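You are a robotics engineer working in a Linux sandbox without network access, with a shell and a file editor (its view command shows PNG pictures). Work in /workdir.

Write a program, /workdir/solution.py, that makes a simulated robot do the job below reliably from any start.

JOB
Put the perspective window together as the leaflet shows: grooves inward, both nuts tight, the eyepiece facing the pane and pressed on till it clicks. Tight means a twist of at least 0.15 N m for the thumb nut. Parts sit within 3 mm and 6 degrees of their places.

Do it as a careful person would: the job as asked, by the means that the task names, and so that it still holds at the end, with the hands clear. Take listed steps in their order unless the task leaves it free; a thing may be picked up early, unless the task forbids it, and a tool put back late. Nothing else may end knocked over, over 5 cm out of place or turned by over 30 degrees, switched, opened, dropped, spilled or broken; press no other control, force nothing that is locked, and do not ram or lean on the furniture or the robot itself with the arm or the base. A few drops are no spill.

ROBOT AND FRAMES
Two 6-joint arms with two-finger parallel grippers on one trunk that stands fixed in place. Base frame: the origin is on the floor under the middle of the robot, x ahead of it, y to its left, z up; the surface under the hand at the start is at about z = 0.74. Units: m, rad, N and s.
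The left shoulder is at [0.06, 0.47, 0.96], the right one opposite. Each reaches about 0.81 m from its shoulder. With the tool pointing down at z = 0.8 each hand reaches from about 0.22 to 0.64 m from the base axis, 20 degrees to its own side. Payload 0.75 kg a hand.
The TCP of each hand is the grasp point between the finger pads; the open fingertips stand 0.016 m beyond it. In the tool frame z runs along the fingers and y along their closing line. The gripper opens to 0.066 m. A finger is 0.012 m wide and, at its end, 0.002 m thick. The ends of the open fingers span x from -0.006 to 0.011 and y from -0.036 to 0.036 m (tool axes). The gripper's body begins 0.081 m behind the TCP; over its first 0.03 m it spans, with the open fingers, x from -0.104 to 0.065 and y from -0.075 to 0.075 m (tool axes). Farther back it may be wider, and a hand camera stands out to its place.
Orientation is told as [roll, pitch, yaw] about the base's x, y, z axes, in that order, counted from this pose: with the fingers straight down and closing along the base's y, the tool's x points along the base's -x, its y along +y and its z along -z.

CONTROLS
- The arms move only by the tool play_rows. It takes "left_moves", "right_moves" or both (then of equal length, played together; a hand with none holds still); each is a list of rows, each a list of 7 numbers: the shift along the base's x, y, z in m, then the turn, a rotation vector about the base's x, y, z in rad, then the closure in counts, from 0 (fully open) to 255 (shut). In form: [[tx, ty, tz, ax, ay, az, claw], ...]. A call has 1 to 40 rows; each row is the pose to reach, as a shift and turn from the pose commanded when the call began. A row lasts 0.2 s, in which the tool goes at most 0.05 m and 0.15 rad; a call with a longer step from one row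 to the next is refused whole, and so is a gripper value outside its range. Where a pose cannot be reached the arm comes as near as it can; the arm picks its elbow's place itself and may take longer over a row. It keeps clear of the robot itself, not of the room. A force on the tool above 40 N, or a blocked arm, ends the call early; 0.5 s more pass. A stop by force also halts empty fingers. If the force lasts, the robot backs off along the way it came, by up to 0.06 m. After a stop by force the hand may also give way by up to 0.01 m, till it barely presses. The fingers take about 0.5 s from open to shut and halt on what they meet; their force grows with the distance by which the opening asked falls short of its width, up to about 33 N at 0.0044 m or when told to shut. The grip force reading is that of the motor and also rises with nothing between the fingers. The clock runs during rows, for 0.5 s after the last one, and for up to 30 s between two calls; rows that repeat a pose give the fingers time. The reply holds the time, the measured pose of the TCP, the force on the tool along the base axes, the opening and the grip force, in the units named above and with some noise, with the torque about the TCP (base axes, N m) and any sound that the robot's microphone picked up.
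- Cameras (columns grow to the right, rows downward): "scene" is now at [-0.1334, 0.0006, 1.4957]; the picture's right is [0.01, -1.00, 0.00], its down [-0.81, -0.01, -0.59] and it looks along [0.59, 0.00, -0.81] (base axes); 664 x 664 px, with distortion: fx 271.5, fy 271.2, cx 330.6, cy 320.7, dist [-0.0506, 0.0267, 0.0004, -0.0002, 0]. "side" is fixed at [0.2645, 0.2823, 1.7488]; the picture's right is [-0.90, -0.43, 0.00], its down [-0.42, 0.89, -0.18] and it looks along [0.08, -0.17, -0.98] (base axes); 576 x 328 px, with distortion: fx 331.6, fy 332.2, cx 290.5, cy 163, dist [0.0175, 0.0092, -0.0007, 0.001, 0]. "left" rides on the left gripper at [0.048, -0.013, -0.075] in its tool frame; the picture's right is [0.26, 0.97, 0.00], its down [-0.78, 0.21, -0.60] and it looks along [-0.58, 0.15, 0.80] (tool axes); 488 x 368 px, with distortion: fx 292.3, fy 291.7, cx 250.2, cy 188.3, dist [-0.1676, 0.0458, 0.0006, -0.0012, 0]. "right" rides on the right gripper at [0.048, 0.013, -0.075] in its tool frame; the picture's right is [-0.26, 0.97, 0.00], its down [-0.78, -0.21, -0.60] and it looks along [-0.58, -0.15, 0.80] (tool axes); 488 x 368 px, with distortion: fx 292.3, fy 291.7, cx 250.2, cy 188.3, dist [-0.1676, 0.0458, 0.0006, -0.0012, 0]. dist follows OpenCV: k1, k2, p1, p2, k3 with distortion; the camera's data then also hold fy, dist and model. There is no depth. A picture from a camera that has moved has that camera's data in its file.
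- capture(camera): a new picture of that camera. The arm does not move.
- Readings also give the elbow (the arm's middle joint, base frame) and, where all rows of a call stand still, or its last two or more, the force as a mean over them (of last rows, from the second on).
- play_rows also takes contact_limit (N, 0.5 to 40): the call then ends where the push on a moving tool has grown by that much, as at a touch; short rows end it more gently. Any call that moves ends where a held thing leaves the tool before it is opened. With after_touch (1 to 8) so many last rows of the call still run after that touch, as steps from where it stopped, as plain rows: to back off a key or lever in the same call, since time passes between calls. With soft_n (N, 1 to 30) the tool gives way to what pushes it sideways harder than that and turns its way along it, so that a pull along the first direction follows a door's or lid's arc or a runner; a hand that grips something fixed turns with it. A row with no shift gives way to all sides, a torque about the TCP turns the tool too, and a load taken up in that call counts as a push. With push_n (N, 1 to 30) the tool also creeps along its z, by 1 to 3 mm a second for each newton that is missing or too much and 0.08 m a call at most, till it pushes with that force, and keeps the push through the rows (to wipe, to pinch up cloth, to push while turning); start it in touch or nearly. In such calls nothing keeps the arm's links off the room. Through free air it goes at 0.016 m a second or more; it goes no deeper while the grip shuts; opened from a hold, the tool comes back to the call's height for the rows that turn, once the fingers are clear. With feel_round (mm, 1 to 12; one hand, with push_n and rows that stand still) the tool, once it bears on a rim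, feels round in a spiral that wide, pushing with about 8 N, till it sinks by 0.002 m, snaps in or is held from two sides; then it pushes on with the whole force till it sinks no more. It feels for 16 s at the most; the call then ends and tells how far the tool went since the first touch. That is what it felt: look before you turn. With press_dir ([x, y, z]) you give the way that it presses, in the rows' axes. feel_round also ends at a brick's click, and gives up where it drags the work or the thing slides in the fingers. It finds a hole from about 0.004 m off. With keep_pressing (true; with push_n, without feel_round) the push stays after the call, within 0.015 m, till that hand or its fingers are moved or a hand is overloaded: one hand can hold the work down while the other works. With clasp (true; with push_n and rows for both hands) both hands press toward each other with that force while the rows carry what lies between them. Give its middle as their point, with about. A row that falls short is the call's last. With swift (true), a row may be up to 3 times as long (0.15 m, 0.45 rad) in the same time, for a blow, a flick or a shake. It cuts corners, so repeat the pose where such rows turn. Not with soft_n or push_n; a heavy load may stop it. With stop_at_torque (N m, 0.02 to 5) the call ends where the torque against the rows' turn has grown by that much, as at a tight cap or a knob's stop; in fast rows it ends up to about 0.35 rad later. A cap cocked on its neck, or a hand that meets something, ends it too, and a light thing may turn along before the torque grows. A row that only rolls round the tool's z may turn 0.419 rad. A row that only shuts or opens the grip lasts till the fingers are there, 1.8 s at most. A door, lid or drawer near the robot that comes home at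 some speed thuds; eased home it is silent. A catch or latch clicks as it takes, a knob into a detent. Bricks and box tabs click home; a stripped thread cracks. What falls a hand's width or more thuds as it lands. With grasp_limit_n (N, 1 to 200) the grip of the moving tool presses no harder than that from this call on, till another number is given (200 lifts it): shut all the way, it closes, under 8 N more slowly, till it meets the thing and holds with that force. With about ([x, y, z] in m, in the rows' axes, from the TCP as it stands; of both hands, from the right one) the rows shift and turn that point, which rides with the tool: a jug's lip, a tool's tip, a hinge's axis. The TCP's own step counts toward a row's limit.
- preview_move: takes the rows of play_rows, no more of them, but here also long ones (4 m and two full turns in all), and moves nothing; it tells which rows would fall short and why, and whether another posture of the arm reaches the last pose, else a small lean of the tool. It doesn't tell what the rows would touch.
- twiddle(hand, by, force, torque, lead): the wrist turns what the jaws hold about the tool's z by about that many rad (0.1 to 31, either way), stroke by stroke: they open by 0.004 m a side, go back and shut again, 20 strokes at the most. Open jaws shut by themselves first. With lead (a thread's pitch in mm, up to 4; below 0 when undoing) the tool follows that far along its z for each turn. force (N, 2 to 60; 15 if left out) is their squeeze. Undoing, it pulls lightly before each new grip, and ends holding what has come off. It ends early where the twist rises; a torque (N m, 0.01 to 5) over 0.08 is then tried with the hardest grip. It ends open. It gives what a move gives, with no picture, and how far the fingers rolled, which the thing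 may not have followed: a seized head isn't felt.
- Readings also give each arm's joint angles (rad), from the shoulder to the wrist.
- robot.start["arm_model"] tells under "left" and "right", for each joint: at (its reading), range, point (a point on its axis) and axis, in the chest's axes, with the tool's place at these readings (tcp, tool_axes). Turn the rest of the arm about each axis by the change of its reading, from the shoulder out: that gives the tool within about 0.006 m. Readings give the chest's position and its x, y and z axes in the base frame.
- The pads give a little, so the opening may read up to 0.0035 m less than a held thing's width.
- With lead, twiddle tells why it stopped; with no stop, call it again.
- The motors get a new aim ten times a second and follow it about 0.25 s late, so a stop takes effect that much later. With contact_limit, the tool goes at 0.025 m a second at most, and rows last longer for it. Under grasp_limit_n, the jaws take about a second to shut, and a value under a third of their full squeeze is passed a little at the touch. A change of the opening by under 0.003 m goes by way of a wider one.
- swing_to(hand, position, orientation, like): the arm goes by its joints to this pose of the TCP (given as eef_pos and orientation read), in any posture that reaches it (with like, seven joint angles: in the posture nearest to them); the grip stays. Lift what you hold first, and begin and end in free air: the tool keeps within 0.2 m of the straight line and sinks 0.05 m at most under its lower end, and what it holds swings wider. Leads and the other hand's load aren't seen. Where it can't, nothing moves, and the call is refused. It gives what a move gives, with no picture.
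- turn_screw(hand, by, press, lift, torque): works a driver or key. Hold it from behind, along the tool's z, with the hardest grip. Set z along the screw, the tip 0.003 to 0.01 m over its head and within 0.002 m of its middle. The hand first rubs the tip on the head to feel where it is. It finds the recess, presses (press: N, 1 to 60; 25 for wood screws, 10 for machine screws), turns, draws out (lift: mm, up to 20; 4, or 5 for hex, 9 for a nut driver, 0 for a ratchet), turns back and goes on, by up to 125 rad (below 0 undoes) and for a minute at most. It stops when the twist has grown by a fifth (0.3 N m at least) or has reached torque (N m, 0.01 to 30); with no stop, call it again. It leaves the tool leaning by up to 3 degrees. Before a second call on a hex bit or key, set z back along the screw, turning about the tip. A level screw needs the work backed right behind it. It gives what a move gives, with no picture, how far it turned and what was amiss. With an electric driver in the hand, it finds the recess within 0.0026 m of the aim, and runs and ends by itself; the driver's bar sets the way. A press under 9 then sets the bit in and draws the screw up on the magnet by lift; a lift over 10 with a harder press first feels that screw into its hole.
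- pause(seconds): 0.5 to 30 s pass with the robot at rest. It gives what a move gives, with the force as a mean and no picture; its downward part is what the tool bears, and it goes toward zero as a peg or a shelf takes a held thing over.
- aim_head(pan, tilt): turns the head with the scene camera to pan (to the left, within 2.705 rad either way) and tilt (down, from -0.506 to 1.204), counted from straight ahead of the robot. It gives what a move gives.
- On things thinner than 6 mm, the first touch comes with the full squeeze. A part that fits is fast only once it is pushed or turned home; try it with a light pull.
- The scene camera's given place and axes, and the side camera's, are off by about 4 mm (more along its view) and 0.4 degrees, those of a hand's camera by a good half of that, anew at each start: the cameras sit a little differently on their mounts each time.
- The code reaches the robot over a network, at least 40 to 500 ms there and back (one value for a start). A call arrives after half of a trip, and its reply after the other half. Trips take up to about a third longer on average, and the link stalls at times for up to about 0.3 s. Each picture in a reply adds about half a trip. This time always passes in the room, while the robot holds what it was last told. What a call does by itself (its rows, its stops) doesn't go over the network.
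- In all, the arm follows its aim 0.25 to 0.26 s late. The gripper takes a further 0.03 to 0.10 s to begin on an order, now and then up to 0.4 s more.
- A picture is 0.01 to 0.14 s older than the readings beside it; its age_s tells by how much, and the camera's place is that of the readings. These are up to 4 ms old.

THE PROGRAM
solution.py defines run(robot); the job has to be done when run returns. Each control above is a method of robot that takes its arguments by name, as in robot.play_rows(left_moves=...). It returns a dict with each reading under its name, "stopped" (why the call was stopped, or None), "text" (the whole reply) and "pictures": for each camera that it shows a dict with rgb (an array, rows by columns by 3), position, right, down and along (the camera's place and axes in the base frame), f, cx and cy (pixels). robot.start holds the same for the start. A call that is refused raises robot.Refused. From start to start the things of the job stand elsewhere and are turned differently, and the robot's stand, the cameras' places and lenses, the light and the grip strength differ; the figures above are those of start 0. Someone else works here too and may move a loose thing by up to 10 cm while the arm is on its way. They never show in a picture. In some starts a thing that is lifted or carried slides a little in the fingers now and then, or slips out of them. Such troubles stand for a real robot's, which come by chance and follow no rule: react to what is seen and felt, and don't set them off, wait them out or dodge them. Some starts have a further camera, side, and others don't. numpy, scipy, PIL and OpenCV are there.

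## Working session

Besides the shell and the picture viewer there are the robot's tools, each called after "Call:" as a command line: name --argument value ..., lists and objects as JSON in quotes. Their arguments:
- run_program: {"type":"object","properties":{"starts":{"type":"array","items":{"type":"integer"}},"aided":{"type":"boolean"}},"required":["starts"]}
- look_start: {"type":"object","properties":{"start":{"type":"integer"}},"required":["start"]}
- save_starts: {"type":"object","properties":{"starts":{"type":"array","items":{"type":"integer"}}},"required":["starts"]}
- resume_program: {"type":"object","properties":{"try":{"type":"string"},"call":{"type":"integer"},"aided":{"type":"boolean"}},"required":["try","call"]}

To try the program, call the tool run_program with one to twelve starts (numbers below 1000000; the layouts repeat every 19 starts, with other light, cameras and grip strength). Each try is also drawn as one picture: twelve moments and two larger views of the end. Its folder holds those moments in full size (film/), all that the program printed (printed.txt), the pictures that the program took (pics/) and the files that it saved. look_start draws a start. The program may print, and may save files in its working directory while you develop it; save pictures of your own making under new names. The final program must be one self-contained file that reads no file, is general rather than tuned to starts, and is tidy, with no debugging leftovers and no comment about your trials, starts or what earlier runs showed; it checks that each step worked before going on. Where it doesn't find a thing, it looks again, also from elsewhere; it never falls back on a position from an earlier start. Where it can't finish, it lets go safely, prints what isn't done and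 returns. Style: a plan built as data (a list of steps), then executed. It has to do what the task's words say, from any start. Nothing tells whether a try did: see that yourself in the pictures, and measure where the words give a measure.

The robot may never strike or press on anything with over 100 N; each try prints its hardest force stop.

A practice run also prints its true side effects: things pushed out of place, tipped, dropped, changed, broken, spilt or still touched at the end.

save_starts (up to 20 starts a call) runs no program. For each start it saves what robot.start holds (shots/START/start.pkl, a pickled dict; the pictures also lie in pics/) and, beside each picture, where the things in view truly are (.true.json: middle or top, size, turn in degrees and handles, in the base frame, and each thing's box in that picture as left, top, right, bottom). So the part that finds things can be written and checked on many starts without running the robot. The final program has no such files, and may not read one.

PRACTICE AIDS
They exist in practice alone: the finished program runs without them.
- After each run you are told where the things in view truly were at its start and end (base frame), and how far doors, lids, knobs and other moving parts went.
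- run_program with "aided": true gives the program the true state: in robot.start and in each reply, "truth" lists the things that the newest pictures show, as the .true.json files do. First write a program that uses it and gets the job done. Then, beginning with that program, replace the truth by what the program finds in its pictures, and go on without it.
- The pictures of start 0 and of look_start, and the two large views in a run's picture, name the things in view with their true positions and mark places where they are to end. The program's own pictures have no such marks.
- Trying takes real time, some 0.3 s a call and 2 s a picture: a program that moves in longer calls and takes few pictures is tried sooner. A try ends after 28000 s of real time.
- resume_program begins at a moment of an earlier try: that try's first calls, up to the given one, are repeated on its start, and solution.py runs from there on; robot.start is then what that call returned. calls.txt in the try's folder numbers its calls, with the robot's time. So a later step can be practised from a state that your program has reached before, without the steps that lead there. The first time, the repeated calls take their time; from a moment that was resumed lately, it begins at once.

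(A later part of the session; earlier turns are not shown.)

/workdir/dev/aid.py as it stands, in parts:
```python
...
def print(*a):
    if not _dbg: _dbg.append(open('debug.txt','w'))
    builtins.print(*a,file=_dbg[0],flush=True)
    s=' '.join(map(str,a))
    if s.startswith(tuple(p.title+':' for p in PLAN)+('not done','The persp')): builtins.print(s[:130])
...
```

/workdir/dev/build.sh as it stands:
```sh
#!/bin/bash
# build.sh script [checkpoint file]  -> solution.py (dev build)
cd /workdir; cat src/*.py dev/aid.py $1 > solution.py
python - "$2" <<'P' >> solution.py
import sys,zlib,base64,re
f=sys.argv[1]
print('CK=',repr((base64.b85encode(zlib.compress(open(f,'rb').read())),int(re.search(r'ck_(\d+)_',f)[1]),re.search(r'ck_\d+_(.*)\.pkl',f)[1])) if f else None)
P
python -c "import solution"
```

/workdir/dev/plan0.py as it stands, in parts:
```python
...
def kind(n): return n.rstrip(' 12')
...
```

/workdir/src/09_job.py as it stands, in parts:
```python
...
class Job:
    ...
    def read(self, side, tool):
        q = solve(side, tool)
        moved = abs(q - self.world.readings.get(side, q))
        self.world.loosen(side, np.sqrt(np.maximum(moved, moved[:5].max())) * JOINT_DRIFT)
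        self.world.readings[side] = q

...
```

```bash
cd /workdir && ls runs/045_start200/pics | grep png | tr '\n' ' ' | cut -c1-3000; echo; cat runs/045_start200/pics/$(ls runs/045_start200/pics | grep json | sed -n 100p); grep -c capture runs/045_start200/calls.txt; awk '$1<=629' runs/045_start200/calls.txt | grep -c capture
```

```text
000_left.png 000_right.png 000_scene.png 000_side.png 006_scene.png 009_left.png 012_left.png 017_scene.png 019_left.png 022_left.png 025_right.png 028_right.png 030_scene.png 032_left.png 033_left.png 038_right.png 040_right.png 043_right.png 046_right.png 052_right.png 055_right.png 062_left.png 065_left.png 071_left.png 074_left.png 083_left.png 084_right.png 098_scene.png 1001_right.png 100_left.png 102_left.png 105_right.png 107_right.png 112_left.png 113_right.png 130_scene.png 134_left.png 135_right.png 154_scene.png 158_left.png 159_right.png 175_scene.png 177_left.png 179_left.png 185_left.png 187_left.png 189_right.png 196_left.png 197_right.png 202_left.png 203_right.png 215_left.png 216_right.png 223_right.png 226_left.png 229_left.png 235_left.png 237_left.png 240_right.png 244_left.png 245_right.png 252_left.png 253_right.png 260_right.png 263_right.png 265_right.png 273_right.png 275_right.png 277_left.png 284_right.png 285_left.png 288_right.png 289_left.png 299_right.png 300_left.png 303_right.png 304_left.png 310_right.png 311_left.png 313_right.png 314_left.png 316_right.png 321_right.png 322_left.png 330_right.png 331_left.png 333_right.png 334_left.png 336_right.png 337_left.png 344_left.png 347_right.png 349_right.png 354_right.png 357_right.png 359_left.png 365_right.png 366_left.png 369_right.png 370_left.png 372_right.png 373_left.png 376_right.png 377_left.png 379_right.png 385_right.png 386_left.png 391_right.png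 392_left.png 395_right.png 396_left.png 399_right.png 400_left.png 407_left.png 410_left.png 412_left.png 417_left.png 419_left.png 421_right.png 429_left.png 430_right.png 435_left.png 436_right.png 441_right.png 445_right.png 446_left.png 510_right.png 511_left.png 514_left.png 524_left.png 528_left.png 530_left.png 536_left.png 538_left.png 540_right.png 545_left.png 546_right.png 551_right.png 553_left.png 554_right.png 619_left.png 620_right.png 629_right.png 633_right.png 635_right.png 640_right.png 642_right.png 644_left.png 653_right.png 654_left.png 666_right.png 667_left.png 669_left.png 671_left.png 673_left.png 675_left.png 683_scene.png 685_left.png 687_left.png 689_left.png 691_left.png 694_right.png 696_right.png 698_right.png 701_left.png 703_left.png 705_left.png 707_left.png 710_right.png 712_right.png 714_right.png 717_left.png 719_left.png 721_left.png 724_left.png 727_right.png 729_right.png 731_right.png 736_scene.png 738_left.png 740_left.png 742_left.png 744_left.png 747_right.png 749_right.png 751_right.png 754_left.png 756_left.png 758_left.png 760_left.png 763_right.png 765_right.png 767_right.png 770_left.png 772_left.png 774_left.png 776_left.png 780_right.png 782_right.png 784_right.png 789_scene.png 791_left.png 793_left.png 795_left.png 797_left.png 800_right.png 802_right.png 804_right.png 807_left.png 809_left.png 811_left.png 813_left.png 816_right.png 818_right.png 820_right.png 823_left.png 825_left.png 827_left.png 829_left.png 832_right.png 835_right.png 837_right.png 842_

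{"position": [0.1484, 0.2126, 1.1078], "right": [0.7713, 0.6254, -0.1183], "down": [0.3004, -0.1939, 0.9339], "along": [0.5611, -0.7558, -0.3374], "f": 292.3, "cx": 250.2, "cy": 188.3, "fy": 291.7, "dist": [-0.1676, 0.0458, 0.0006, -0.0012, 0], "model": "radial", "age_s": 0.036}284
153
```

```bash
cd /workdir && cat > dev/pics.py <<'E'
import sys,cv2,glob,numpy as np,os
run,cols,sc=sys.argv[1],int(sys.argv[2]),float(sys.argv[3]); ims=[]
for n in sys.argv[4:]:
    f=glob.glob(f'/workdir/runs/{run}/pics/{int(n):03d}_*.png')[0]; im=cv2.imread(f)
    if 'scene' in f: im=cv2.resize(im[130:400,160:520],(488,368))
    else: im=np.ascontiguousarray(im[::-1,::-1])
    im=cv2.resize(im,None,fx=sc,fy=sc); cv2.putText(im,os.path.basename(f)[:-4],(3,14),0,.5,(0,255,255),1); ims.append(im)
while len(ims)%cols: ims.append(0*ims[0])
cv2.imwrite('/tmp/m.png',np.vstack([np.hstack(ims[i:i+cols]) for i in range(0,len(ims),cols)]))
E
python dev/pics.py 045_start200 4 0.8 629 633 635 640 642 644 653 654 666 667 669 671 673 675 683
```

```text
(no output)
```

View /tmp/m.png

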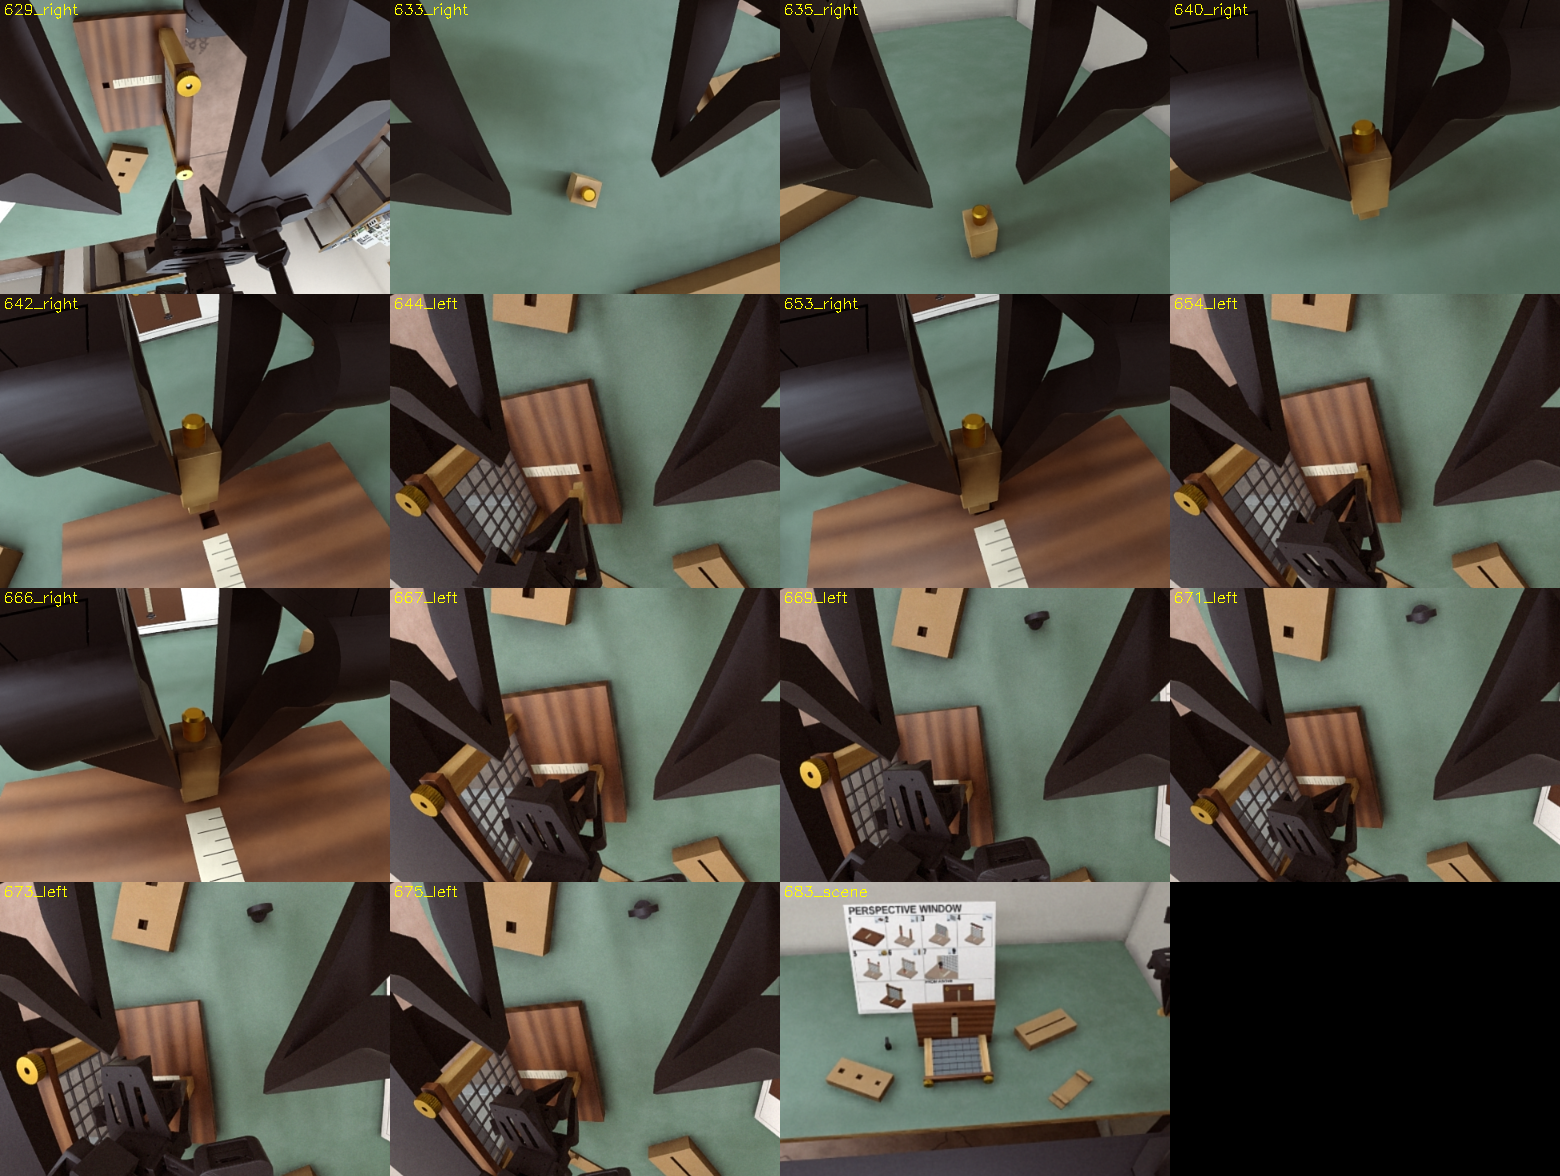

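```bash
cd /workdir && ls runs/045_start202/pics | grep png | sort -n | tail -95 | tr '\n' ' '; awk '$2>1300' runs/045_start202/calls.txt | awk '{printf "%s:%s ", $1, substr($4,1,3)}' | cut -c1-2500
```

```text
320_left.png 322_right.png 330_right.png 331_left.png 333_right.png 334_left.png 340_left.png 344_left.png 346_left.png 352_left.png 354_left.png 356_right.png 364_left.png 365_right.png 368_left.png 369_right.png 374_left.png 375_right.png 379_right.png 382_right.png 384_left.png 447_right.png 448_left.png 452_left.png 461_left.png 465_left.png 467_left.png 469_left.png 474_left.png 477_left.png 479_right.png 484_left.png 485_right.png 489_right.png 491_left.png 492_right.png 556_left.png 557_right.png 566_right.png 570_right.png 573_right.png 579_right.png 581_right.png 583_left.png 588_right.png 589_left.png 602_right.png 603_left.png 605_left.png 608_left.png 610_left.png 612_left.png 620_scene.png 622_left.png 624_left.png 626_right.png 628_left.png 632_right.png 633_left.png 647_right.png 653_right.png 654_left.png 661_right.png 662_left.png 676_right.png 684_right.png 685_left.png 691_right.png 692_left.png 707_right.png 708_left.png 710_left.png 712_left.png 714_left.png 716_left.png 724_scene.png 726_left.png 728_left.png 730_right.png 732_left.png 738_right.png 739_left.png 747_right.png 748_left.png 754_left.png 757_right.png 759_right.png 765_right.png 767_right.png 769_left.png 774_right.png 775_left.png 777_right.png 778_left.png 784_left.png 473:swi 474:pla 475:pla 476:pla 477:swi 478:pla 479:pla 480:swi 481:pla 482:pla 483:pla 484:swi 485:pla 486:pla 487:swi 488:pla 489:pla 490:pla 491:pla 492:swi 493:pla 494:pla 495:swi 496:pla 497:pla 498:pla 499:cap 500:cap 501:pla 502:pla 503:swi 504:pla 505:pla 506:swi 507:pla 508:pla 509:cap 510:pla 511:pla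 512:swi 513:cap 514:pla 515:cap 516:pla 517:pla 518:pla 519:pla 520:pla 521:cap 522:pla 523:cap 524:pla 525:cap 526:pla 527:pla 528:pla 529:pla 530:cap 531:cap 532:pla 533:pla 534:pla 535:pla 536:pla 537:pla 538:pla 539:pla 540:pla 541:pla 542:pla 543:pla 544:cap 545:cap 546:pla 547:cap 548:pla 549:cap 550:pla 551:cap 552:pla 553:cap 554:swi 555:pla 556:pla 557:swi 558:pla 559:pla 560:pla 561:cap 562:pla 563:cap 564:pla 565:cap 566:pla 567:cap 568:pla 569:cap 570:pla 571:pla 572:pla 573:cap 574:cap 575:pla 576:pla 577:pla 578:pla 579:pla 580:pla 581:pla 582:pla 583:pla 584:pla 585:pla 586:pla 587:pla 588:cap 589:pla 590:pla 591:pla 592:pla 593:pla 594:cap 595:cap 596:pla 597:pla 598:pla 599:pla 600:pla 601:cap 602:cap 603:pla 604:pla 605:pla 606:pla 607:pla 608:pla 609:pla 610:pla 611:pla 612:pla 613:pla 614:pla 615:pla 616:cap 617:pla 618:pla 619:swi 620:pla 621:pla 622:pla 623:pla 624:cap 625:cap 626:pla 627:pla 628:pla 629:pla 630:pla 631:cap 632:cap 633:pla 634:pla 635:pla 636:pla 637:pla 638:pla 639:pla 640:pla 641:pla 642:pla 643:pla 644:pla 645:pla 646:cap 647:cap 648:pla 649:cap 650:pla 651:cap 652:pla 653:cap 654:pla 655:cap 656:swi 657:pla 658:pla 659:swi 660:pla 661:pla 662:pla 663:cap 664:pla 665:cap 666:pla 667:cap 668:pla 669:cap 670:pla 671:cap 672:pla 673:pla 674:pla 675:pla 676:pla 677:cap 678:cap 679:pla 680:pla 681:pla 682:pla 683:pla 684:pla 685:pla 686:cap 687:cap 688:pla 689:pla 690:pla 691:pla 692:pla 693:cap 694:pla 695:pla 696:cap 697:pla 698:cap 699:pla 700:pla 701:pla 702:pla 703:cap 704:pla 705:cap 706:pla 707:cap 708:pla 709:pla 710:pla 711:pla 712:cap 713:cap 714:pla 715:cap 716:cap 717:pla 718:pla 719:pla 720:pla 721:pla 722:cap 723:pla 724:pla 
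```

```bash
cd /workdir && python dev/pics.py 045_start202 4 0.8 588 589 602 603 605 608 620 632 647 653 661 676 691 707 708 747
```

```text
(no output)
```

View /tmp/m.png

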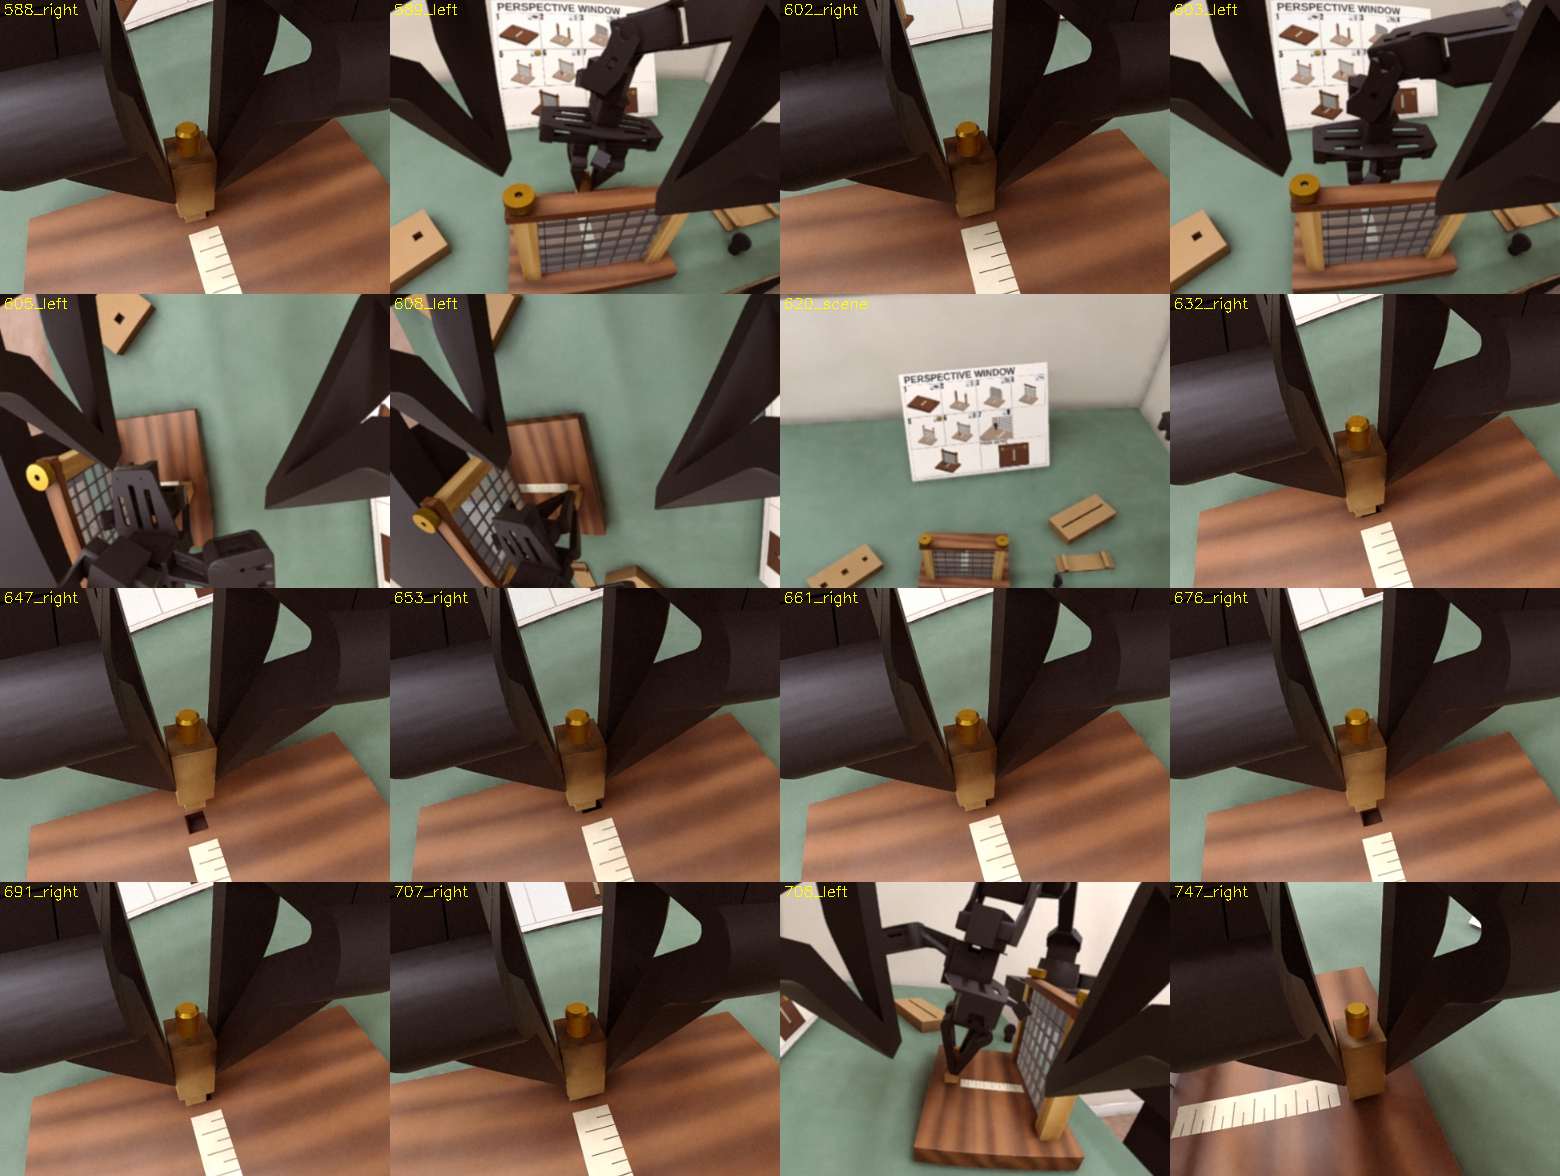

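```bash
cd /workdir && cat dev/full.py dev/aid.py | cut -c1-220; dev/build.sh dev/full.py
```

```text
import time as _t
def truthline(job):
    try: t=truths(job.robot.capture(camera='scene')['truth'])
    except Exception as e: return 'no truth'
    if 'base' not in t: return 'no base'
    out=f"base {t['base'][:2,3]*1000} {np.degrees(yaw_of(t['base'])):.0f} est {between(t['base'],job.world.where('base'))[[0,1,5]]*1000}"
    for seat in list(job.fitted)[-1:]:
        k,m=SEATS[seat]; c=[between(t['base']@m,v) for n,v in t.items() if n.rstrip(' 12')==k]
        if c: d=min(c,key=lambda d:norm(d[:3])); out+=f" {seat} {d[:3]*1000} {np.degrees(d[5]):.0f}"
    return out
def run(robot):
  t0=_t.time()
  try:
    job=restore(robot,*CK[:2]) if CK else Job(Counted(robot))
    if CK:
        job.done={s for s in PLAN if s.title in getattr(job,'done',()) or not hasattr(job,'failures') and (s.seat in job.fitted or s in PLAN[:2])}; job.failures=Counter(); job.upset=getattr(job,'upset',False)
    while pending(job):
        step=pending(job)[0]; k=PLAN.index(step)
        if job.failures[step]>=ATTEMPTS or k>STOP: break
        d,f=job.done,job.failures; job.done,job.failures={s.title for s in d},None; checkpoint(job,str(k)); job.done,job.failures=d,f
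        attempt(job,step); print('**',step.title,step in job.done,truthline(job),f'real {_t.time()-t0:.0f} cpu {_t.process_time():.0f}')
    print('not done' if pending(job) else 'The perspective window is done',k,'t',job.reply['t'])
    if pending(job) and STOP==99: let_go(job)
  finally: savelog()
STOP=99; ATTEMPTS=5
import pickle,builtins
_dbg=[]
def print(*a):
    if not _dbg: _dbg.append(open('debug.txt','w'))
    builtins.print(*a,file=_dbg[0],flush=True)
    s=' '.join(map(str,a))
    if s.startswith(tuple(p.title+':' for p in PLAN)+('not done','The persp')): builtins.print(s[:130])
np.set_printoptions(precision=1,suppress=True,linewidth=200)
TN={'window base':'base','grooved upright':'upright','grid pane':'pane','top rail':'rail','sight post':'post','thumb nut':'nut'}
def truths(lst):
    out={}; cnt={}
    for t in sorted(lst,key=lambda t:t['centre'][1]):
        k=TN.get(t['name'],t['name'])
        if k in('upright','nut'): cnt[k]=cnt.get(k,0)+1; k=f'{k} {cnt[k]}'
        out[k]=flat(*t['centre'][:2],t['foot_top_z'][0],np.radians(t['yaw']))
    return out
def lookpose(job,side,target,dist,axes,v=-0.15):
    m=job.world.mounts[side]; d=axes@m[:3,:3]@np.array([0,v,1.]); d/=norm(d)
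    return pose(np.array(target)-d*dist-axes@m[:3,3],axes)
import copy
LOG=[]
_take=Job.take_in; _match=World.match; _call=Job.call
def take_in(self,camera,picture):
    v=_take(self,camera,picture)
    p=dict(picture); p['rgb']=cv2.imencode('.png',np.asarray(p['rgb']))[1]
    LOG.append(dict(cam=camera,pic=p,before=state(self.world),res={},t=self.reply['t'])); return v
def state(w): return dict(x=w.x.copy(),cov=w.cov.copy(),rd=dict(w.readings),wd=dict(w.widths),mounts=dict(w.mounts),th={n:(t.parent,t.anchor.copy(),t.found) for n,t in w.things.items()})
def match(self,view,name,*a):
    f=_match(self,view,name,*a)
    if f and LOG and (name not in LOG[-1]["res"] or f["fit"]>LOG[-1]["res"][name]["fit"]): LOG[-1]["res"][name]=f
    return f
CALLS=[]
def call(self,control,**kw):
    r=_call(self,control,**kw)
    CALLS.append(dict(c=control,kw=kw,aim={s:np.copy(a.aim) for s,a in self.arms.items()},rd=dict(self.world.readings),r={k:v for k,v in r.items() if k not in('pictures','truth')}))
    if r['stopped'] or any(k in kw for k in('feel_round','push_n')) or control=='twiddle':
        print(f"   [{r['t']}] {control}",{k:v for k,v in kw.items() if 'moves' not in k and k!='press_dir'},'stopped:',r['stopped'],'|',' ; '.join(l for l in r['text'].split('\n') if not l.startswith(('left_','right_','c
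    return r
def picture(self,camera):
    r=self.robot.capture(camera=camera); v=self.take_in(camera,r['pictures'][camera]); LOG[-1]['truth']=r.get('truth'); return v
Job.picture=picture
Job.take_in=take_in; World.match=match; Job.call=call
def savelog(): pickle.dump(LOG,open('log.pkl','wb')); pickle.dump(CALLS,open('calls.pkl','wb'))
def show(seen): return ' '.join(f"{n}:{f['fit']:.2f}/{f['surprise']:.0f}" for n,f in seen.items())
def aided_init(job):
    tr=truths(job.robot.start['truth'])
    for n in job.world.things:
        if n in tr: job.world.put(n,None,tr[n],(.001,.001,.0001,.001,.001,.01))
    for n,t in job.world.things.items():
        if t.kind in RESTS and n in tr and RESTS[t.kind] in tr: job.world.put(n,RESTS[t.kind],inv(tr[RESTS[t.kind]])@tr[n],(.001,.001,.0002,.005,.005,.01))
    return tr
def rel(job,name,seat): return between(job.world.where('base')@seat,job.world.where(name))*1000
def truerel(job,name,seat):
    t=truths(job.robot.capture(camera='scene')['truth']); k=name.rstrip(' 12')
    return min((between(t['base']@seat,m)*1000 for n,m in t.items() if n.startswith(k)),key=lambda d:norm(d[:3]))
def brief(seen,*names): return ' '.join(f"{n}:{seen[n]['fit']:.2f}/{seen[n]['surprise']:.0f}" if n in seen else n+':-' for n in names)

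class Counted:
    def __init__(self,robot,n=0): self.r=robot; self.n=n; self.start=robot.start; self.Refused=robot.Refused
    def __getattr__(self,k):
        def f(**kw):
            self.n+=1; return getattr(self.r,k)(**kw)
        return f
def checkpoint(job,tag):
    r=job.robot; job.robot=None; views=job.views; reply=job.reply; job.reply={k:v for k,v in reply.items() if k not in('pictures','truth')}
    d=dict(job.__dict__); d.pop('views'); d.pop('world'); d['arms']={s:{k:v for k,v in a.__dict__.items() if k not in('job','world')} for s,a in job.arms.items()}
    d['w']={k:v for k,v in job.world.__dict__.items() if k!='things'}; d['things']={n:{k:v for k,v in t.__dict__.items() if k!='shape'} for n,t in job.world.things.items()}
    d['lens']={s:dict(f=v.focal[0],fy=v.focal[1],cx=v.centre[0],cy=v.centre[1],dist=v.dist,size=tuple(v.size)) for s,v in views.items()}
    pickle.dump(d,open(f'ck_{r.n}_{tag.replace(" ","")}.pkl','wb')); job.robot=r; job.reply=reply; print('== checkpoint',tag,'call',r.n,'t',reply['t'])
def restore(robot,blob,n):
    import base64,zlib
    d=pickle.loads(zlib.decompress(base64.b85decode(blob))); job=Job.__new__(Job); job.world=w=World(THINGS); w.__dict__.update(d.pop('w'))
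    for k,t in d.pop('things').items(): w.things[k].__dict__.update({a:b for a,b in t.items() if a!='core'})
    arms=d.pop('arms'); lens=d.pop('lens'); job.__dict__.update(d); job.robot=Counted(robot,n); job.arms={s:Arm(job,s) for s in SIDES}
    for s in SIDES: job.arms[s].adrift=False; job.arms[s].__dict__.update(arms[s])
    job.clicks=0; job.__dict__.setdefault("proud",{s:0.006 for s in SEATS}); job.reply=robot.start; job.chance=np.random.default_rng(0)
    job.views={s:View(s,dict(l,rgb=np.zeros((l['size'][1],l['size'][0],3),np.uint8),position=(0,0,0),right=(1,0,0),down=(0,1,0),along=(0,0,1))) for s,l in lens.items()}
    return job
```

Call:
run_program --starts '[200,202]' --aided true

```text
start 200: the program ran to its end; ended at 1295 s after 563 calls; force stops 0; side effects: none; picture: runs/046_start200/film.png
truly, at the start (base frame, m): window base middle [0.499, -0.075, 0.751], turned -89.0 degrees; grooved upright middle [0.463, 0.264, 0.825], turned 153.0 degrees; grooved upright middle [0.437, 0.215, 0.825], turned 153.0 degrees; grid pane middle [0.576, -0.312, 0.805], turned -66.0 degrees; top rail middle [0.365, -0.338, 0.759], turned -52.0 degrees; sight post middle [0.323, -0.102, 0.769], turned 48.0 degrees; thumb nut middle [0.334, 0.36, 0.747], turned 107.0 degrees; thumb nut middle [0.446, 0.34, 0.747], turned 35.0 degrees; eyepiece middle [0.545, 0.08, 0.76], turned 47.0 degrees; upright holder middle [0.437, 0.215, 0.751], turned -117.0 degrees; rail rest middle [0.365, -0.338, 0.747], turned -52.0 degrees
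truly, at the end (base frame, m): window base middle [0.42, 0.005, 0.751], turned 27.0 degrees; grooved upright middle [0.33, 0.014, 0.825], turned 24.0 degrees; grooved upright middle [0.466, 0.082, 0.825], turned -156.0 degrees; grid pane middle [0.398, 0.048, 0.821], turned 27.0 degrees; top rail middle [0.398, 0.048, 0.887], turned -153.0 degrees; sight post middle [0.443, -0.042, 0.777], turned 27.0 degrees; thumb nut middle [0.469, 0.083, 0.899], turned -39.0 degrees; thumb nut middle [0.328, 0.012, 0.899], turned -90.0 degrees; eyepiece middle [0.443, -0.042, 0.816], turned 26.0 degrees; rail rest middle [0.365, -0.338, 0.747], turned -52.0 degrees; upright holder middle [0.437, 0.216, 0.751], turned -117.0 degrees; pane holder middle [0.575, -0.313, 0.753], turned -66.0 degrees
The perspective window is done 12 t 1294.8

start 202: the program ran to its end; ended at 1535 s after 588 calls; force stops 0; side effects: none; picture: runs/046_start202/film.png
truly, at the start (base frame, m): window base middle [0.526, -0.01, 0.751], turned -179.0 degrees; grooved upright middle [0.308, 0.298, 0.825], turned -143.0 degrees; grooved upright middle [0.341, 0.254, 0.825], turned -143.0 degrees; grid pane middle [0.465, -0.351, 0.805], turned -62.0 degrees; top rail middle [0.334, -0.323, 0.759], turned -90.0 degrees; sight post middle [0.459, -0.132, 0.769], turned -90.0 degrees; thumb nut middle [0.351, 0.014, 0.747], turned 52.0 degrees; thumb nut middle [0.469, 0.332, 0.747], turned -21.0 degrees; eyepiece middle [0.281, -0.241, 0.76], turned -165.0 degrees; rail rest middle [0.334, -0.323, 0.747], turned -90.0 degrees; pane holder middle [0.465, -0.351, 0.753], turned -62.0 degrees; upright holder middle [0.341, 0.254, 0.751], turned -53.0 degrees
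truly, at the end (base frame, m): window base middle [0.349, -0.019, 0.751], turned 85.0 degrees; grooved upright middle [0.308, 0.061, 0.826], turned -97.0 degrees; grooved upright middle [0.295, -0.09, 0.826], turned 82.0 degrees; grid pane middle [0.301, -0.015, 0.821], turned 85.0 degrees; top rail middle [0.301, -0.015, 0.887], turned -95.0 degrees; sight post middle [0.401, -0.023, 0.777], turned -5.0 degrees; thumb nut middle [0.295, -0.093, 0.899], turned -14.0 degrees; thumb nut middle [0.308, 0.063, 0.899], turned -136.0 degrees; eyepiece middle [0.401, -0.023, 0.816], turned -95.0 degrees; rail rest middle [0.334, -0.323, 0.747], turned -90.0 degrees; upright holder middle [0.341, 0.255, 0.751], turned -53.0 degrees; pane holder middle [0.465, -0.352, 0.753], turned -63.0 degrees
The perspective window is done 12 t 1533.8
```

```bash
cd /workdir && grep -A22 "^carry post" runs/046_start202/debug.txt | cut -c1-200; cat > solution.py <<'E'
import numpy as np
def run(robot):
    s=robot.start
    print({k:v for k,v in s.items() if k.startswith('right_')})
    r=robot.capture(camera='scene')
    for t in r['truth']:
        if t['name'] in('window base','sight post','top rail'): print({k:v for k,v in t.items() if k not in('box',)})
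E
```

```text
carry post right 0.1 [ 0.1  0.  -1. ]
post:0.69/1 base:0.91/1 [ 1.9  4.4 14.7] [ 144.  -127.9    0.7] [0.3 0.2 0.4 2.5 5.3 6.6]
post:0.52/2 base:0.91/0 [ 3.3  2.  18.6] [ 138.3 -152.4   -3.4] [0.2 0.1 0.1 2.3 4.4 6.3]
     at [ 2.6  2.4 13.2] [ 138.1 -138.6   -0.4] 
     at [ 2.7  2.  13.2] [ 135.8 -141.6    4.1] 
     at [-0.7 -0.1 12.7] [ 134.5 -139.6    8.5] 
     at [-0.9 -0.1 12.7] [ 132.7 -140.1   -0.7] 
     at [-1.3  0.2 12.9] [ 127.1 -139.2    1.7] 
     at [-1.6 -0.1 12.7] [ 131.6 -131.2   14.1] 
     at [-1.3 -0.  10.3] [ 136.1 -129.1   11.2] 
     at [-2.4 -0.7  6.5] [ 5.6  3.4 -7.1] 
post:0.64/0 base:0.87/1 [-0.4  0.6  6.4] [7.6 6.7 0.4] [0.4 0.3 0.3 3.2 4.3 7.7]
   ends [-0.4  0.6  6.4 -0.4  0.6  6.4]
     at [-0.5 -0.1  0.5] [ 4.1  1.6 -0.7] 
     at [-0.7 -0.1  0.4] [-1.5  5.3 -5.7] 
     at [-0.6 -0.2  0.6] [-0.4 -3.8 -0.5] 
   sits post:0.56/1 base:0.90/0 [ 0.1 -0.3  0.6 -6.5  8.6 -5. ] [ 0.6  0.3  0.6  8.4 15.3 17.3]
** stand the post in the base True base [349. -19.] 85 est [-0.2  5.3  1.3] post [ 0.5 -0.2  0. ] -90 real 1783 cpu 134
== checkpoint 11 call 550 t 1443.7
carry eyepiece right 0.02 [-0.  0. -1.]
eyepiece:0.66/1 base:0.65/0 [-0.6 -1.1 15.3] [-1.6 -4.   3.7] [0.2 0.2 0.3 3.6 5.7 6.5]
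eyepiece:0.69/1 base:0.68/0 [-0.3  0.2 14.2] [ 2.7 -3.7  3.1] [0.2 0.2 0.3 3.2 5.8 5.8]
     at [-0.7 -0.4  9.7] [-0.1  5.7  1.4] 
```

Call:
resume_program --try "045_start200" --call 609 --aided true

```text
start 200: the program ran to its end; ended at 1405 s after 1 calls; force stops 0; side effects: pw post is still touched; picture: runs/047_start200/film.png
truly, at the start (base frame, m): window base middle [0.499, -0.075, 0.751], turned -89.0 degrees; grooved upright middle [0.463, 0.264, 0.825], turned 153.0 degrees; grooved upright middle [0.437, 0.215, 0.825], turned 153.0 degrees; grid pane middle [0.576, -0.312, 0.805], turned -66.0 degrees; top rail middle [0.365, -0.338, 0.759], turned -52.0 degrees; sight post middle [0.323, -0.102, 0.769], turned 48.0 degrees; thumb nut middle [0.334, 0.36, 0.747], turned 107.0 degrees; thumb nut middle [0.446, 0.34, 0.747], turned 35.0 degrees; eyepiece middle [0.545, 0.08, 0.76], turned 47.0 degrees; upright holder middle [0.437, 0.215, 0.751], turned -117.0 degrees; rail rest middle [0.365, -0.338, 0.747], turned -52.0 degrees
truly, at the end (base frame, m): window base middle [0.373, -0.038, 0.751], turned 85.0 degrees; grooved upright middle [0.331, 0.042, 0.826], turned -97.0 degrees; grooved upright middle [0.319, -0.11, 0.826], turned 83.0 degrees; grid pane middle [0.325, -0.034, 0.821], turned 86.0 degrees; top rail middle [0.325, -0.034, 0.887], turned 86.0 degrees; sight post middle [0.425, -0.042, 0.782], turned -2.0 degrees; thumb nut middle [0.332, 0.044, 0.899], turned 20.0 degrees; thumb nut middle [0.319, -0.113, 0.899], turned 13.0 degrees; eyepiece middle [0.548, 0.148, 0.76], turned 0.0 degrees; upright holder middle [0.435, 0.217, 0.751], turned -116.0 degrees; rail rest middle [0.365,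 -0.338, 0.747], turned -52.0 degrees; pane holder middle [0.575, -0.313, 0.753], turned -66.0 degrees; leaflet middle [0.782, 0.032, 0.873], turned -92.0 degrees
{'right_eef_pos': [0.4259, -0.0464, 0.7934], 'right_orientation': [-0.007, -0.129, -0.011], 'right_force': [-5.6, -11.9, 3.2], 'right_torque': [0.11, -0.09, 0.1], 'right_width': 0.0148, 'right_gripper_force': 32.5, 'right_joint angles': [0.895, 0.873, 0.0, 1.094, -0.117, 1.105, 0.955], 'right_elbow': [0.228, -0.2609, 1.1069]}
{'name': 'window base', 'centre': [0.373, -0.038, 0.751], 'size': [0.21, 0.156, 0.022], 'yaw': 85.0, 'tilt': 0, 'foot_top_z': [0.74, 0.762]}
{'name': 'top rail', 'centre': [0.325, -0.034, 0.887], 'size': [0.184, 0.02, 0.01], 'yaw': 86.0, 'tilt': 0, 'foot_top_z': [0.882, 0.892]}
{'name': 'sight post', 'centre': [0.425, -0.042, 0.782], 'size': [0.016, 0.016, 0.058], 'yaw': -2.0, 'tilt': 0, 'foot_top_z': [0.753, 0.811]}
```

Call:
resume_program --try "045_start200" --call 598 --aided true

```text
start 200: the program ran to its end; ended at 1385 s after 1 calls; force stops 0; side effects: pw post is still touched; picture: runs/048_start200/film.png
truly, at the start (base frame, m): window base middle [0.499, -0.075, 0.751], turned -89.0 degrees; grooved upright middle [0.463, 0.264, 0.825], turned 153.0 degrees; grooved upright middle [0.437, 0.215, 0.825], turned 153.0 degrees; grid pane middle [0.576, -0.312, 0.805], turned -66.0 degrees; top rail middle [0.365, -0.338, 0.759], turned -52.0 degrees; sight post middle [0.323, -0.102, 0.769], turned 48.0 degrees; thumb nut middle [0.334, 0.36, 0.747], turned 107.0 degrees; thumb nut middle [0.446, 0.34, 0.747], turned 35.0 degrees; eyepiece middle [0.545, 0.08, 0.76], turned 47.0 degrees; upright holder middle [0.437, 0.215, 0.751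], turned -117.0 degrees; rail rest middle [0.365, -0.338, 0.747], turned -52.0 degrees
truly, at the end (base frame, m): window base middle [0.361, -0.028, 0.751], turned 89.0 degrees; grooved upright middle [0.315, 0.049, 0.826], turned -94.0 degrees; grooved upright middle [0.312, -0.102, 0.826], turned 86.0 degrees; grid pane middle [0.314, -0.027, 0.821], turned 89.0 degrees; top rail middle [0.313, -0.027, 0.887], turned 89.0 degrees; sight post middle [0.415, -0.03, 0.795], turned -1.0 degrees; thumb nut middle [0.316, 0.052, 0.899], turned 23.0 degrees; thumb nut middle [0.312, -0.105, 0.899], turned 17.0 degrees; eyepiece middle [0.548, 0.148, 0.76], turned 0.0 degrees; upright holder middle [0.435, 0.217, 0.751], turned -116.0 degrees; rail rest middle [0.365, -0.338, 0.747], turned -52.0 degrees; leaflet middle [0.782, 0.032, 0.873], turned -92.0 degrees; pane holder middle [0.575, -0.313, 0.753], turned -66.0 degrees
{'right_eef_pos': [0.4182, -0.0358, 0.8082], 'right_orientation': [0.15, 0.002, -0.005], 'right_force': [3.3, 4.5, -1.2], 'right_torque': [-0.02, -0.12, 0.02], 'right_width': 0.0148, 'right_gripper_force': 32.8, 'right_joint angles': [0.845, 0.833, 0.0, 1.122, 0.113, 1.079, 0.801], 'right_elbow': [0.2339, -0.274, 1.118]}
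{'name': 'window base', 'centre': [0.361, -0.028, 0.751], 'size': [0.21, 0.156, 0.022], 'yaw': 89.0, 'tilt': 0, 'foot_top_z': [0.74, 0.762]}
{'name': 'top rail', 'centre': [0.313, -0.027, 0.887], 'size': [0.184, 0.02, 0.01], 'yaw': 89.0, 'tilt': 0, 'foot_top_z': [0.882, 0.892]}
{'name': 'sight post', 'centre': [0.415, -0.03, 0.795], 'size': [0.016, 0.016, 0.058], 'yaw': -1.0, 'tilt': 11, 'foot_top_z': [0.765, 0.826]}
```

Call:
resume_program --try "045_start200" --call 624 --aided true

```text
start 200: the program ran to its end; ended at 1426 s after 1 calls; force stops 0; side effects: pw post is still touched; picture: runs/049_start200/film.png
truly, at the start (base frame, m): window base middle [0.499, -0.075, 0.751], turned -89.0 degrees; grooved upright middle [0.463, 0.264, 0.825], turned 153.0 degrees; grooved upright middle [0.437, 0.215, 0.825], turned 153.0 degrees; grid pane middle [0.576, -0.312, 0.805], turned -66.0 degrees; top rail middle [0.365, -0.338, 0.759], turned -52.0 degrees; sight post middle [0.323, -0.102, 0.769], turned 48.0 degrees; thumb nut middle [0.334, 0.36, 0.747], turned 107.0 degrees; thumb nut middle [0.446, 0.34, 0.747], turned 35.0 degrees; eyepiece middle [0.545, 0.08, 0.76], turned 47.0 degrees; upright holder middle [0.437, 0.215, 0.751], turned -117.0 degrees; rail rest middle [0.365, -0.338, 0.747], turned -52.0 degrees
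truly, at the end (base frame, m): window base middle [0.448, -0.045, 0.885], turned 90.0 degrees; grooved upright middle [0.368, 0.03, 0.841], turned -90.0 degrees; grooved upright middle [0.368, -0.121, 0.843], turned 90.0 degrees; grid pane middle [0.372, -0.046, 0.842], turned 90.0 degrees; top rail middle [0.306, -0.046, 0.846], turned 90.0 degrees; sight post middle [0.422, -0.043, 0.952], turned 0.0 degrees; thumb nut middle [0.294, 0.033, 0.846], turned 83.0 degrees; thumb nut middle [0.295, -0.125, 0.847], turned 81.0 degrees; eyepiece middle [0.548, 0.148, 0.76], turned 0.0 degrees; upright holder middle [0.435, 0.217, 0.751], turned -116.0 degrees; leaflet middle [0.782, 0.032, 0.873], turned -92.0 degrees; rail rest middle [0.365, -0.338, 0.747], turned -52.0 degrees; pane holder middle [0.575, -0.313, 0.753], turned -66.0 degrees
{'right_eef_pos': [0.4221, -0.0455, 0.9624], 'right_orientation': [-0.035, -0.101, 0.007], 'right_force': [-4.1, -3.7, -11.4], 'right_torque': [0.1, -0.15, -0.11], 'right_width': 0.0148, 'right_gripper_force': 32.5, 'right_joint angles': [0.901, 0.771, 0.0, 0.709, -0.101, 1.627, 0.887], 'right_elbow': [0.216, -0.2729, 1.1339]}
{'name': 'window base', 'centre': [0.447, -0.045, 0.885], 'size': [0.21, 0.156, 0.022], 'yaw': 90.0, 'tilt': 83, 'foot_top_z': [0.806, 0.965]}
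{'name': 'top rail', 'centre': [0.306, -0.046, 0.847], 'size': [0.184, 0.02, 0.01], 'yaw': 90.0, 'tilt': 86, 'foot_top_z': [0.835, 0.859]}
{'name': 'sight post', 'centre': [0.422, -0.043, 0.952], 'size': [0.016, 0.016, 0.058], 'yaw': 0.0, 'tilt': 56, 'foot_top_z': [0.929, 0.975]}
```

```bash
cd /workdir; cat > dev/shoves.py <<'E'
import glob,re,sys,numpy as np
for f in sorted(sum((glob.glob(f'/workdir/runs/{r}_*/debug.txt') for r in sys.argv[1:]),[])):
    L=open(f).read().split('\n'); kind=None; out=[]; n=0; last=None
    for i,l in enumerate(L):
        if l.startswith('carry '): kind=l.split()[1]
        if l.startswith('     at'):
            n+=1; last=np.array(re.findall(r'-?\d+\.\d*',l)[:3],float)
        elif n:
            if kind in('upright','post') and not l.startswith(('   sits','**')) and n>1:
                e=next((x for x in L[i:i+8] if x.startswith('   ends')),'')
                e=re.findall(r'-?\d+\.\d*',e)[:3]
                out.append(f"{kind[0]}{n}:{np.hypot(*last[:2]):.0f},z{last[2]:.0f}>{'z'+e[2] if e else '-'}")
            n=0
    print(f.split('/')[3],' '.join(out))
E
python dev/shoves.py 042 044 046; cat runs/04[0-6]_*/printed.txt | grep ': ' | sed 's/[0-9]//g' | sort | uniq -c | sort -rn | head -40
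```

```text
042_start122 u6:9,z4>z4.3 u8:12,z8>z8.1 p9:3,z3>z2.5
042_start136 u5:9,z6>z6.5 u4:4,z6>z5.7 p9:4,z12>- p10:5,z7>z5.2
042_start142 u5:9,z4>z5. u10:17,z9>- u9:11,z4>z4.5 p5:1,z1>z0.5
042_start147 u5:7,z4>z3.5 u8:7,z2>z1.6 p5:1,z4>z5.
042_start152 u9:2,z12>- u10:9,z4>z4.3 u8:13,z13>z14.3 u7:5,z12>- u9:8,z12>- u9:9,z12>- u9:7,z12>- u10:9,z3>z3.3 p9:1,z12>- p9:9,z6>z6.2
042_start154 u10:7,z1>z0.7 u8:16,z8>z7.7 p9:4,z14>- p9:18,z14>z5.9 p3:0,z6>z5.9
042_start159 u7:9,z5>z5.8 u8:9,z1>z1.4 p10:2,z3>z3.2
042_start162 u5:6,z2>z2.5 u7:7,z2>z2. p7:2,z3>z2.6
042_start164 u5:1,z4>z4.6 u8:17,z9>z8.4 p7:3,z5>z4.
042_start165 u9:1,z13>- u10:1,z14>- u9:2,z14>- u9:3,z13>- u10:3,z14>- u6:10,z7>z7.4 u4:1,z4>z4.5 p7:2,z6>z6.
042_start168 u7:9,z7>z6.6 u5:2,z1>z0.8 p9:2,z13>z4. p2:1,z4>z4.
042_start169 u8:16,z7>z7.3 u6:3,z4>z3.6 p9:5,z5>z4.9
044_start171 u9:11,z4>z4.7 u7:11,z4>z4.4 p11:11,z12>z5.4 p3:0,z5>z5.4
044_start172 u7:9,z13>- u8:12,z5>z5.6 u5:8,z6>z6.6 p9:7,z6>z6.6
044_start174 u4:5,z4>z3.1 u8:13,z9>z8.7 p12:8,z13>- p9:7,z5>z4.7
044_start175 u6:6,z7>z7. u6:6,z6>z6.5 p7:4,z5>z4.4
044_start176 u7:7,z3>z4.6 u8:8,z3>z3.4 p10:2,z4>z4.4
044_start177 u8:8,z2>z2.3 u6:8,z5>z4.9 p9:6,z5>z5.2
044_start182 u12:4,z12>- u5:7,z3>z2.8 u10:9,z2>z3.1 p11:11,z6>z6.7
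044_start184 u4:4,z5>z5.9 u6:11,z14>- u8:13,z13>- u7:3,z7>z7.8 p6:6,z3>z3.1 p11:1,z4>z4.1
044_start185 u8:8,z5>z5. u7:10,z4>z3. p3:0,z5>z5.2
044_start186 u3:3,z2>z1.9 u7:7,z2>z2.9 p9:11,z13>- p12:5,z13>- p8:9,z13>- p8:1,z5>z5.3
044_start187 u10:9,z4>z5.1 u11:9,z1>z1.4 p10:11,z6>z6.1
044_start189 u11:9,z3>z2.6 u8:7,z5>z4.5 p4:1,z5>z5.7
046_start200 u7:4,z3>z3.4 u6:8,z2>z1.7 p10:4,z4>z4.6
046_start202 u7:6,z3>z4.1 u9:19,z9>z8.6 p8:2,z6>z6.4
      6 stand the post in the base: cannot find the base
      3 start the second nut: the nut  is not where it was
      3 start the first nut: the nut  is not where it was
      3 stand the post in the base: the post and the base are not seen well enough
      3 slide the pane down the grooves: the pane does not go home
      2 tighten the second nut: the base is not recognised from above
      2 set the base within reach: the nut  is not where it was
      2 set the base within reach: the base is not where it was
      1 tighten the first nut: the nut  does not sit in its place
      1 tighten the first nut: the hand was stopped at the nut 
      1 stand the second upright in the base: the upright  does not enter
      1 stand the second upright in the base: the upright  and the base are not seen well enough
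      1 stand the second upright in the base: the right arm was stopped: stopped in row  (right hand): the arm was blocked (upper arm on
      1 stand the post in the base: the eyepiece is not where it was
      1 stand the first upright in the base: the upright  does not enter
      1 slide the pane down the grooves: the eyepiece is not where it was
      1 set the base within reach: the left hand is held up
      1 find the parts: the eyepiece is not where it was
      1 Not done: stand the post in the base; press the eyepiece on; take the hands away.
```

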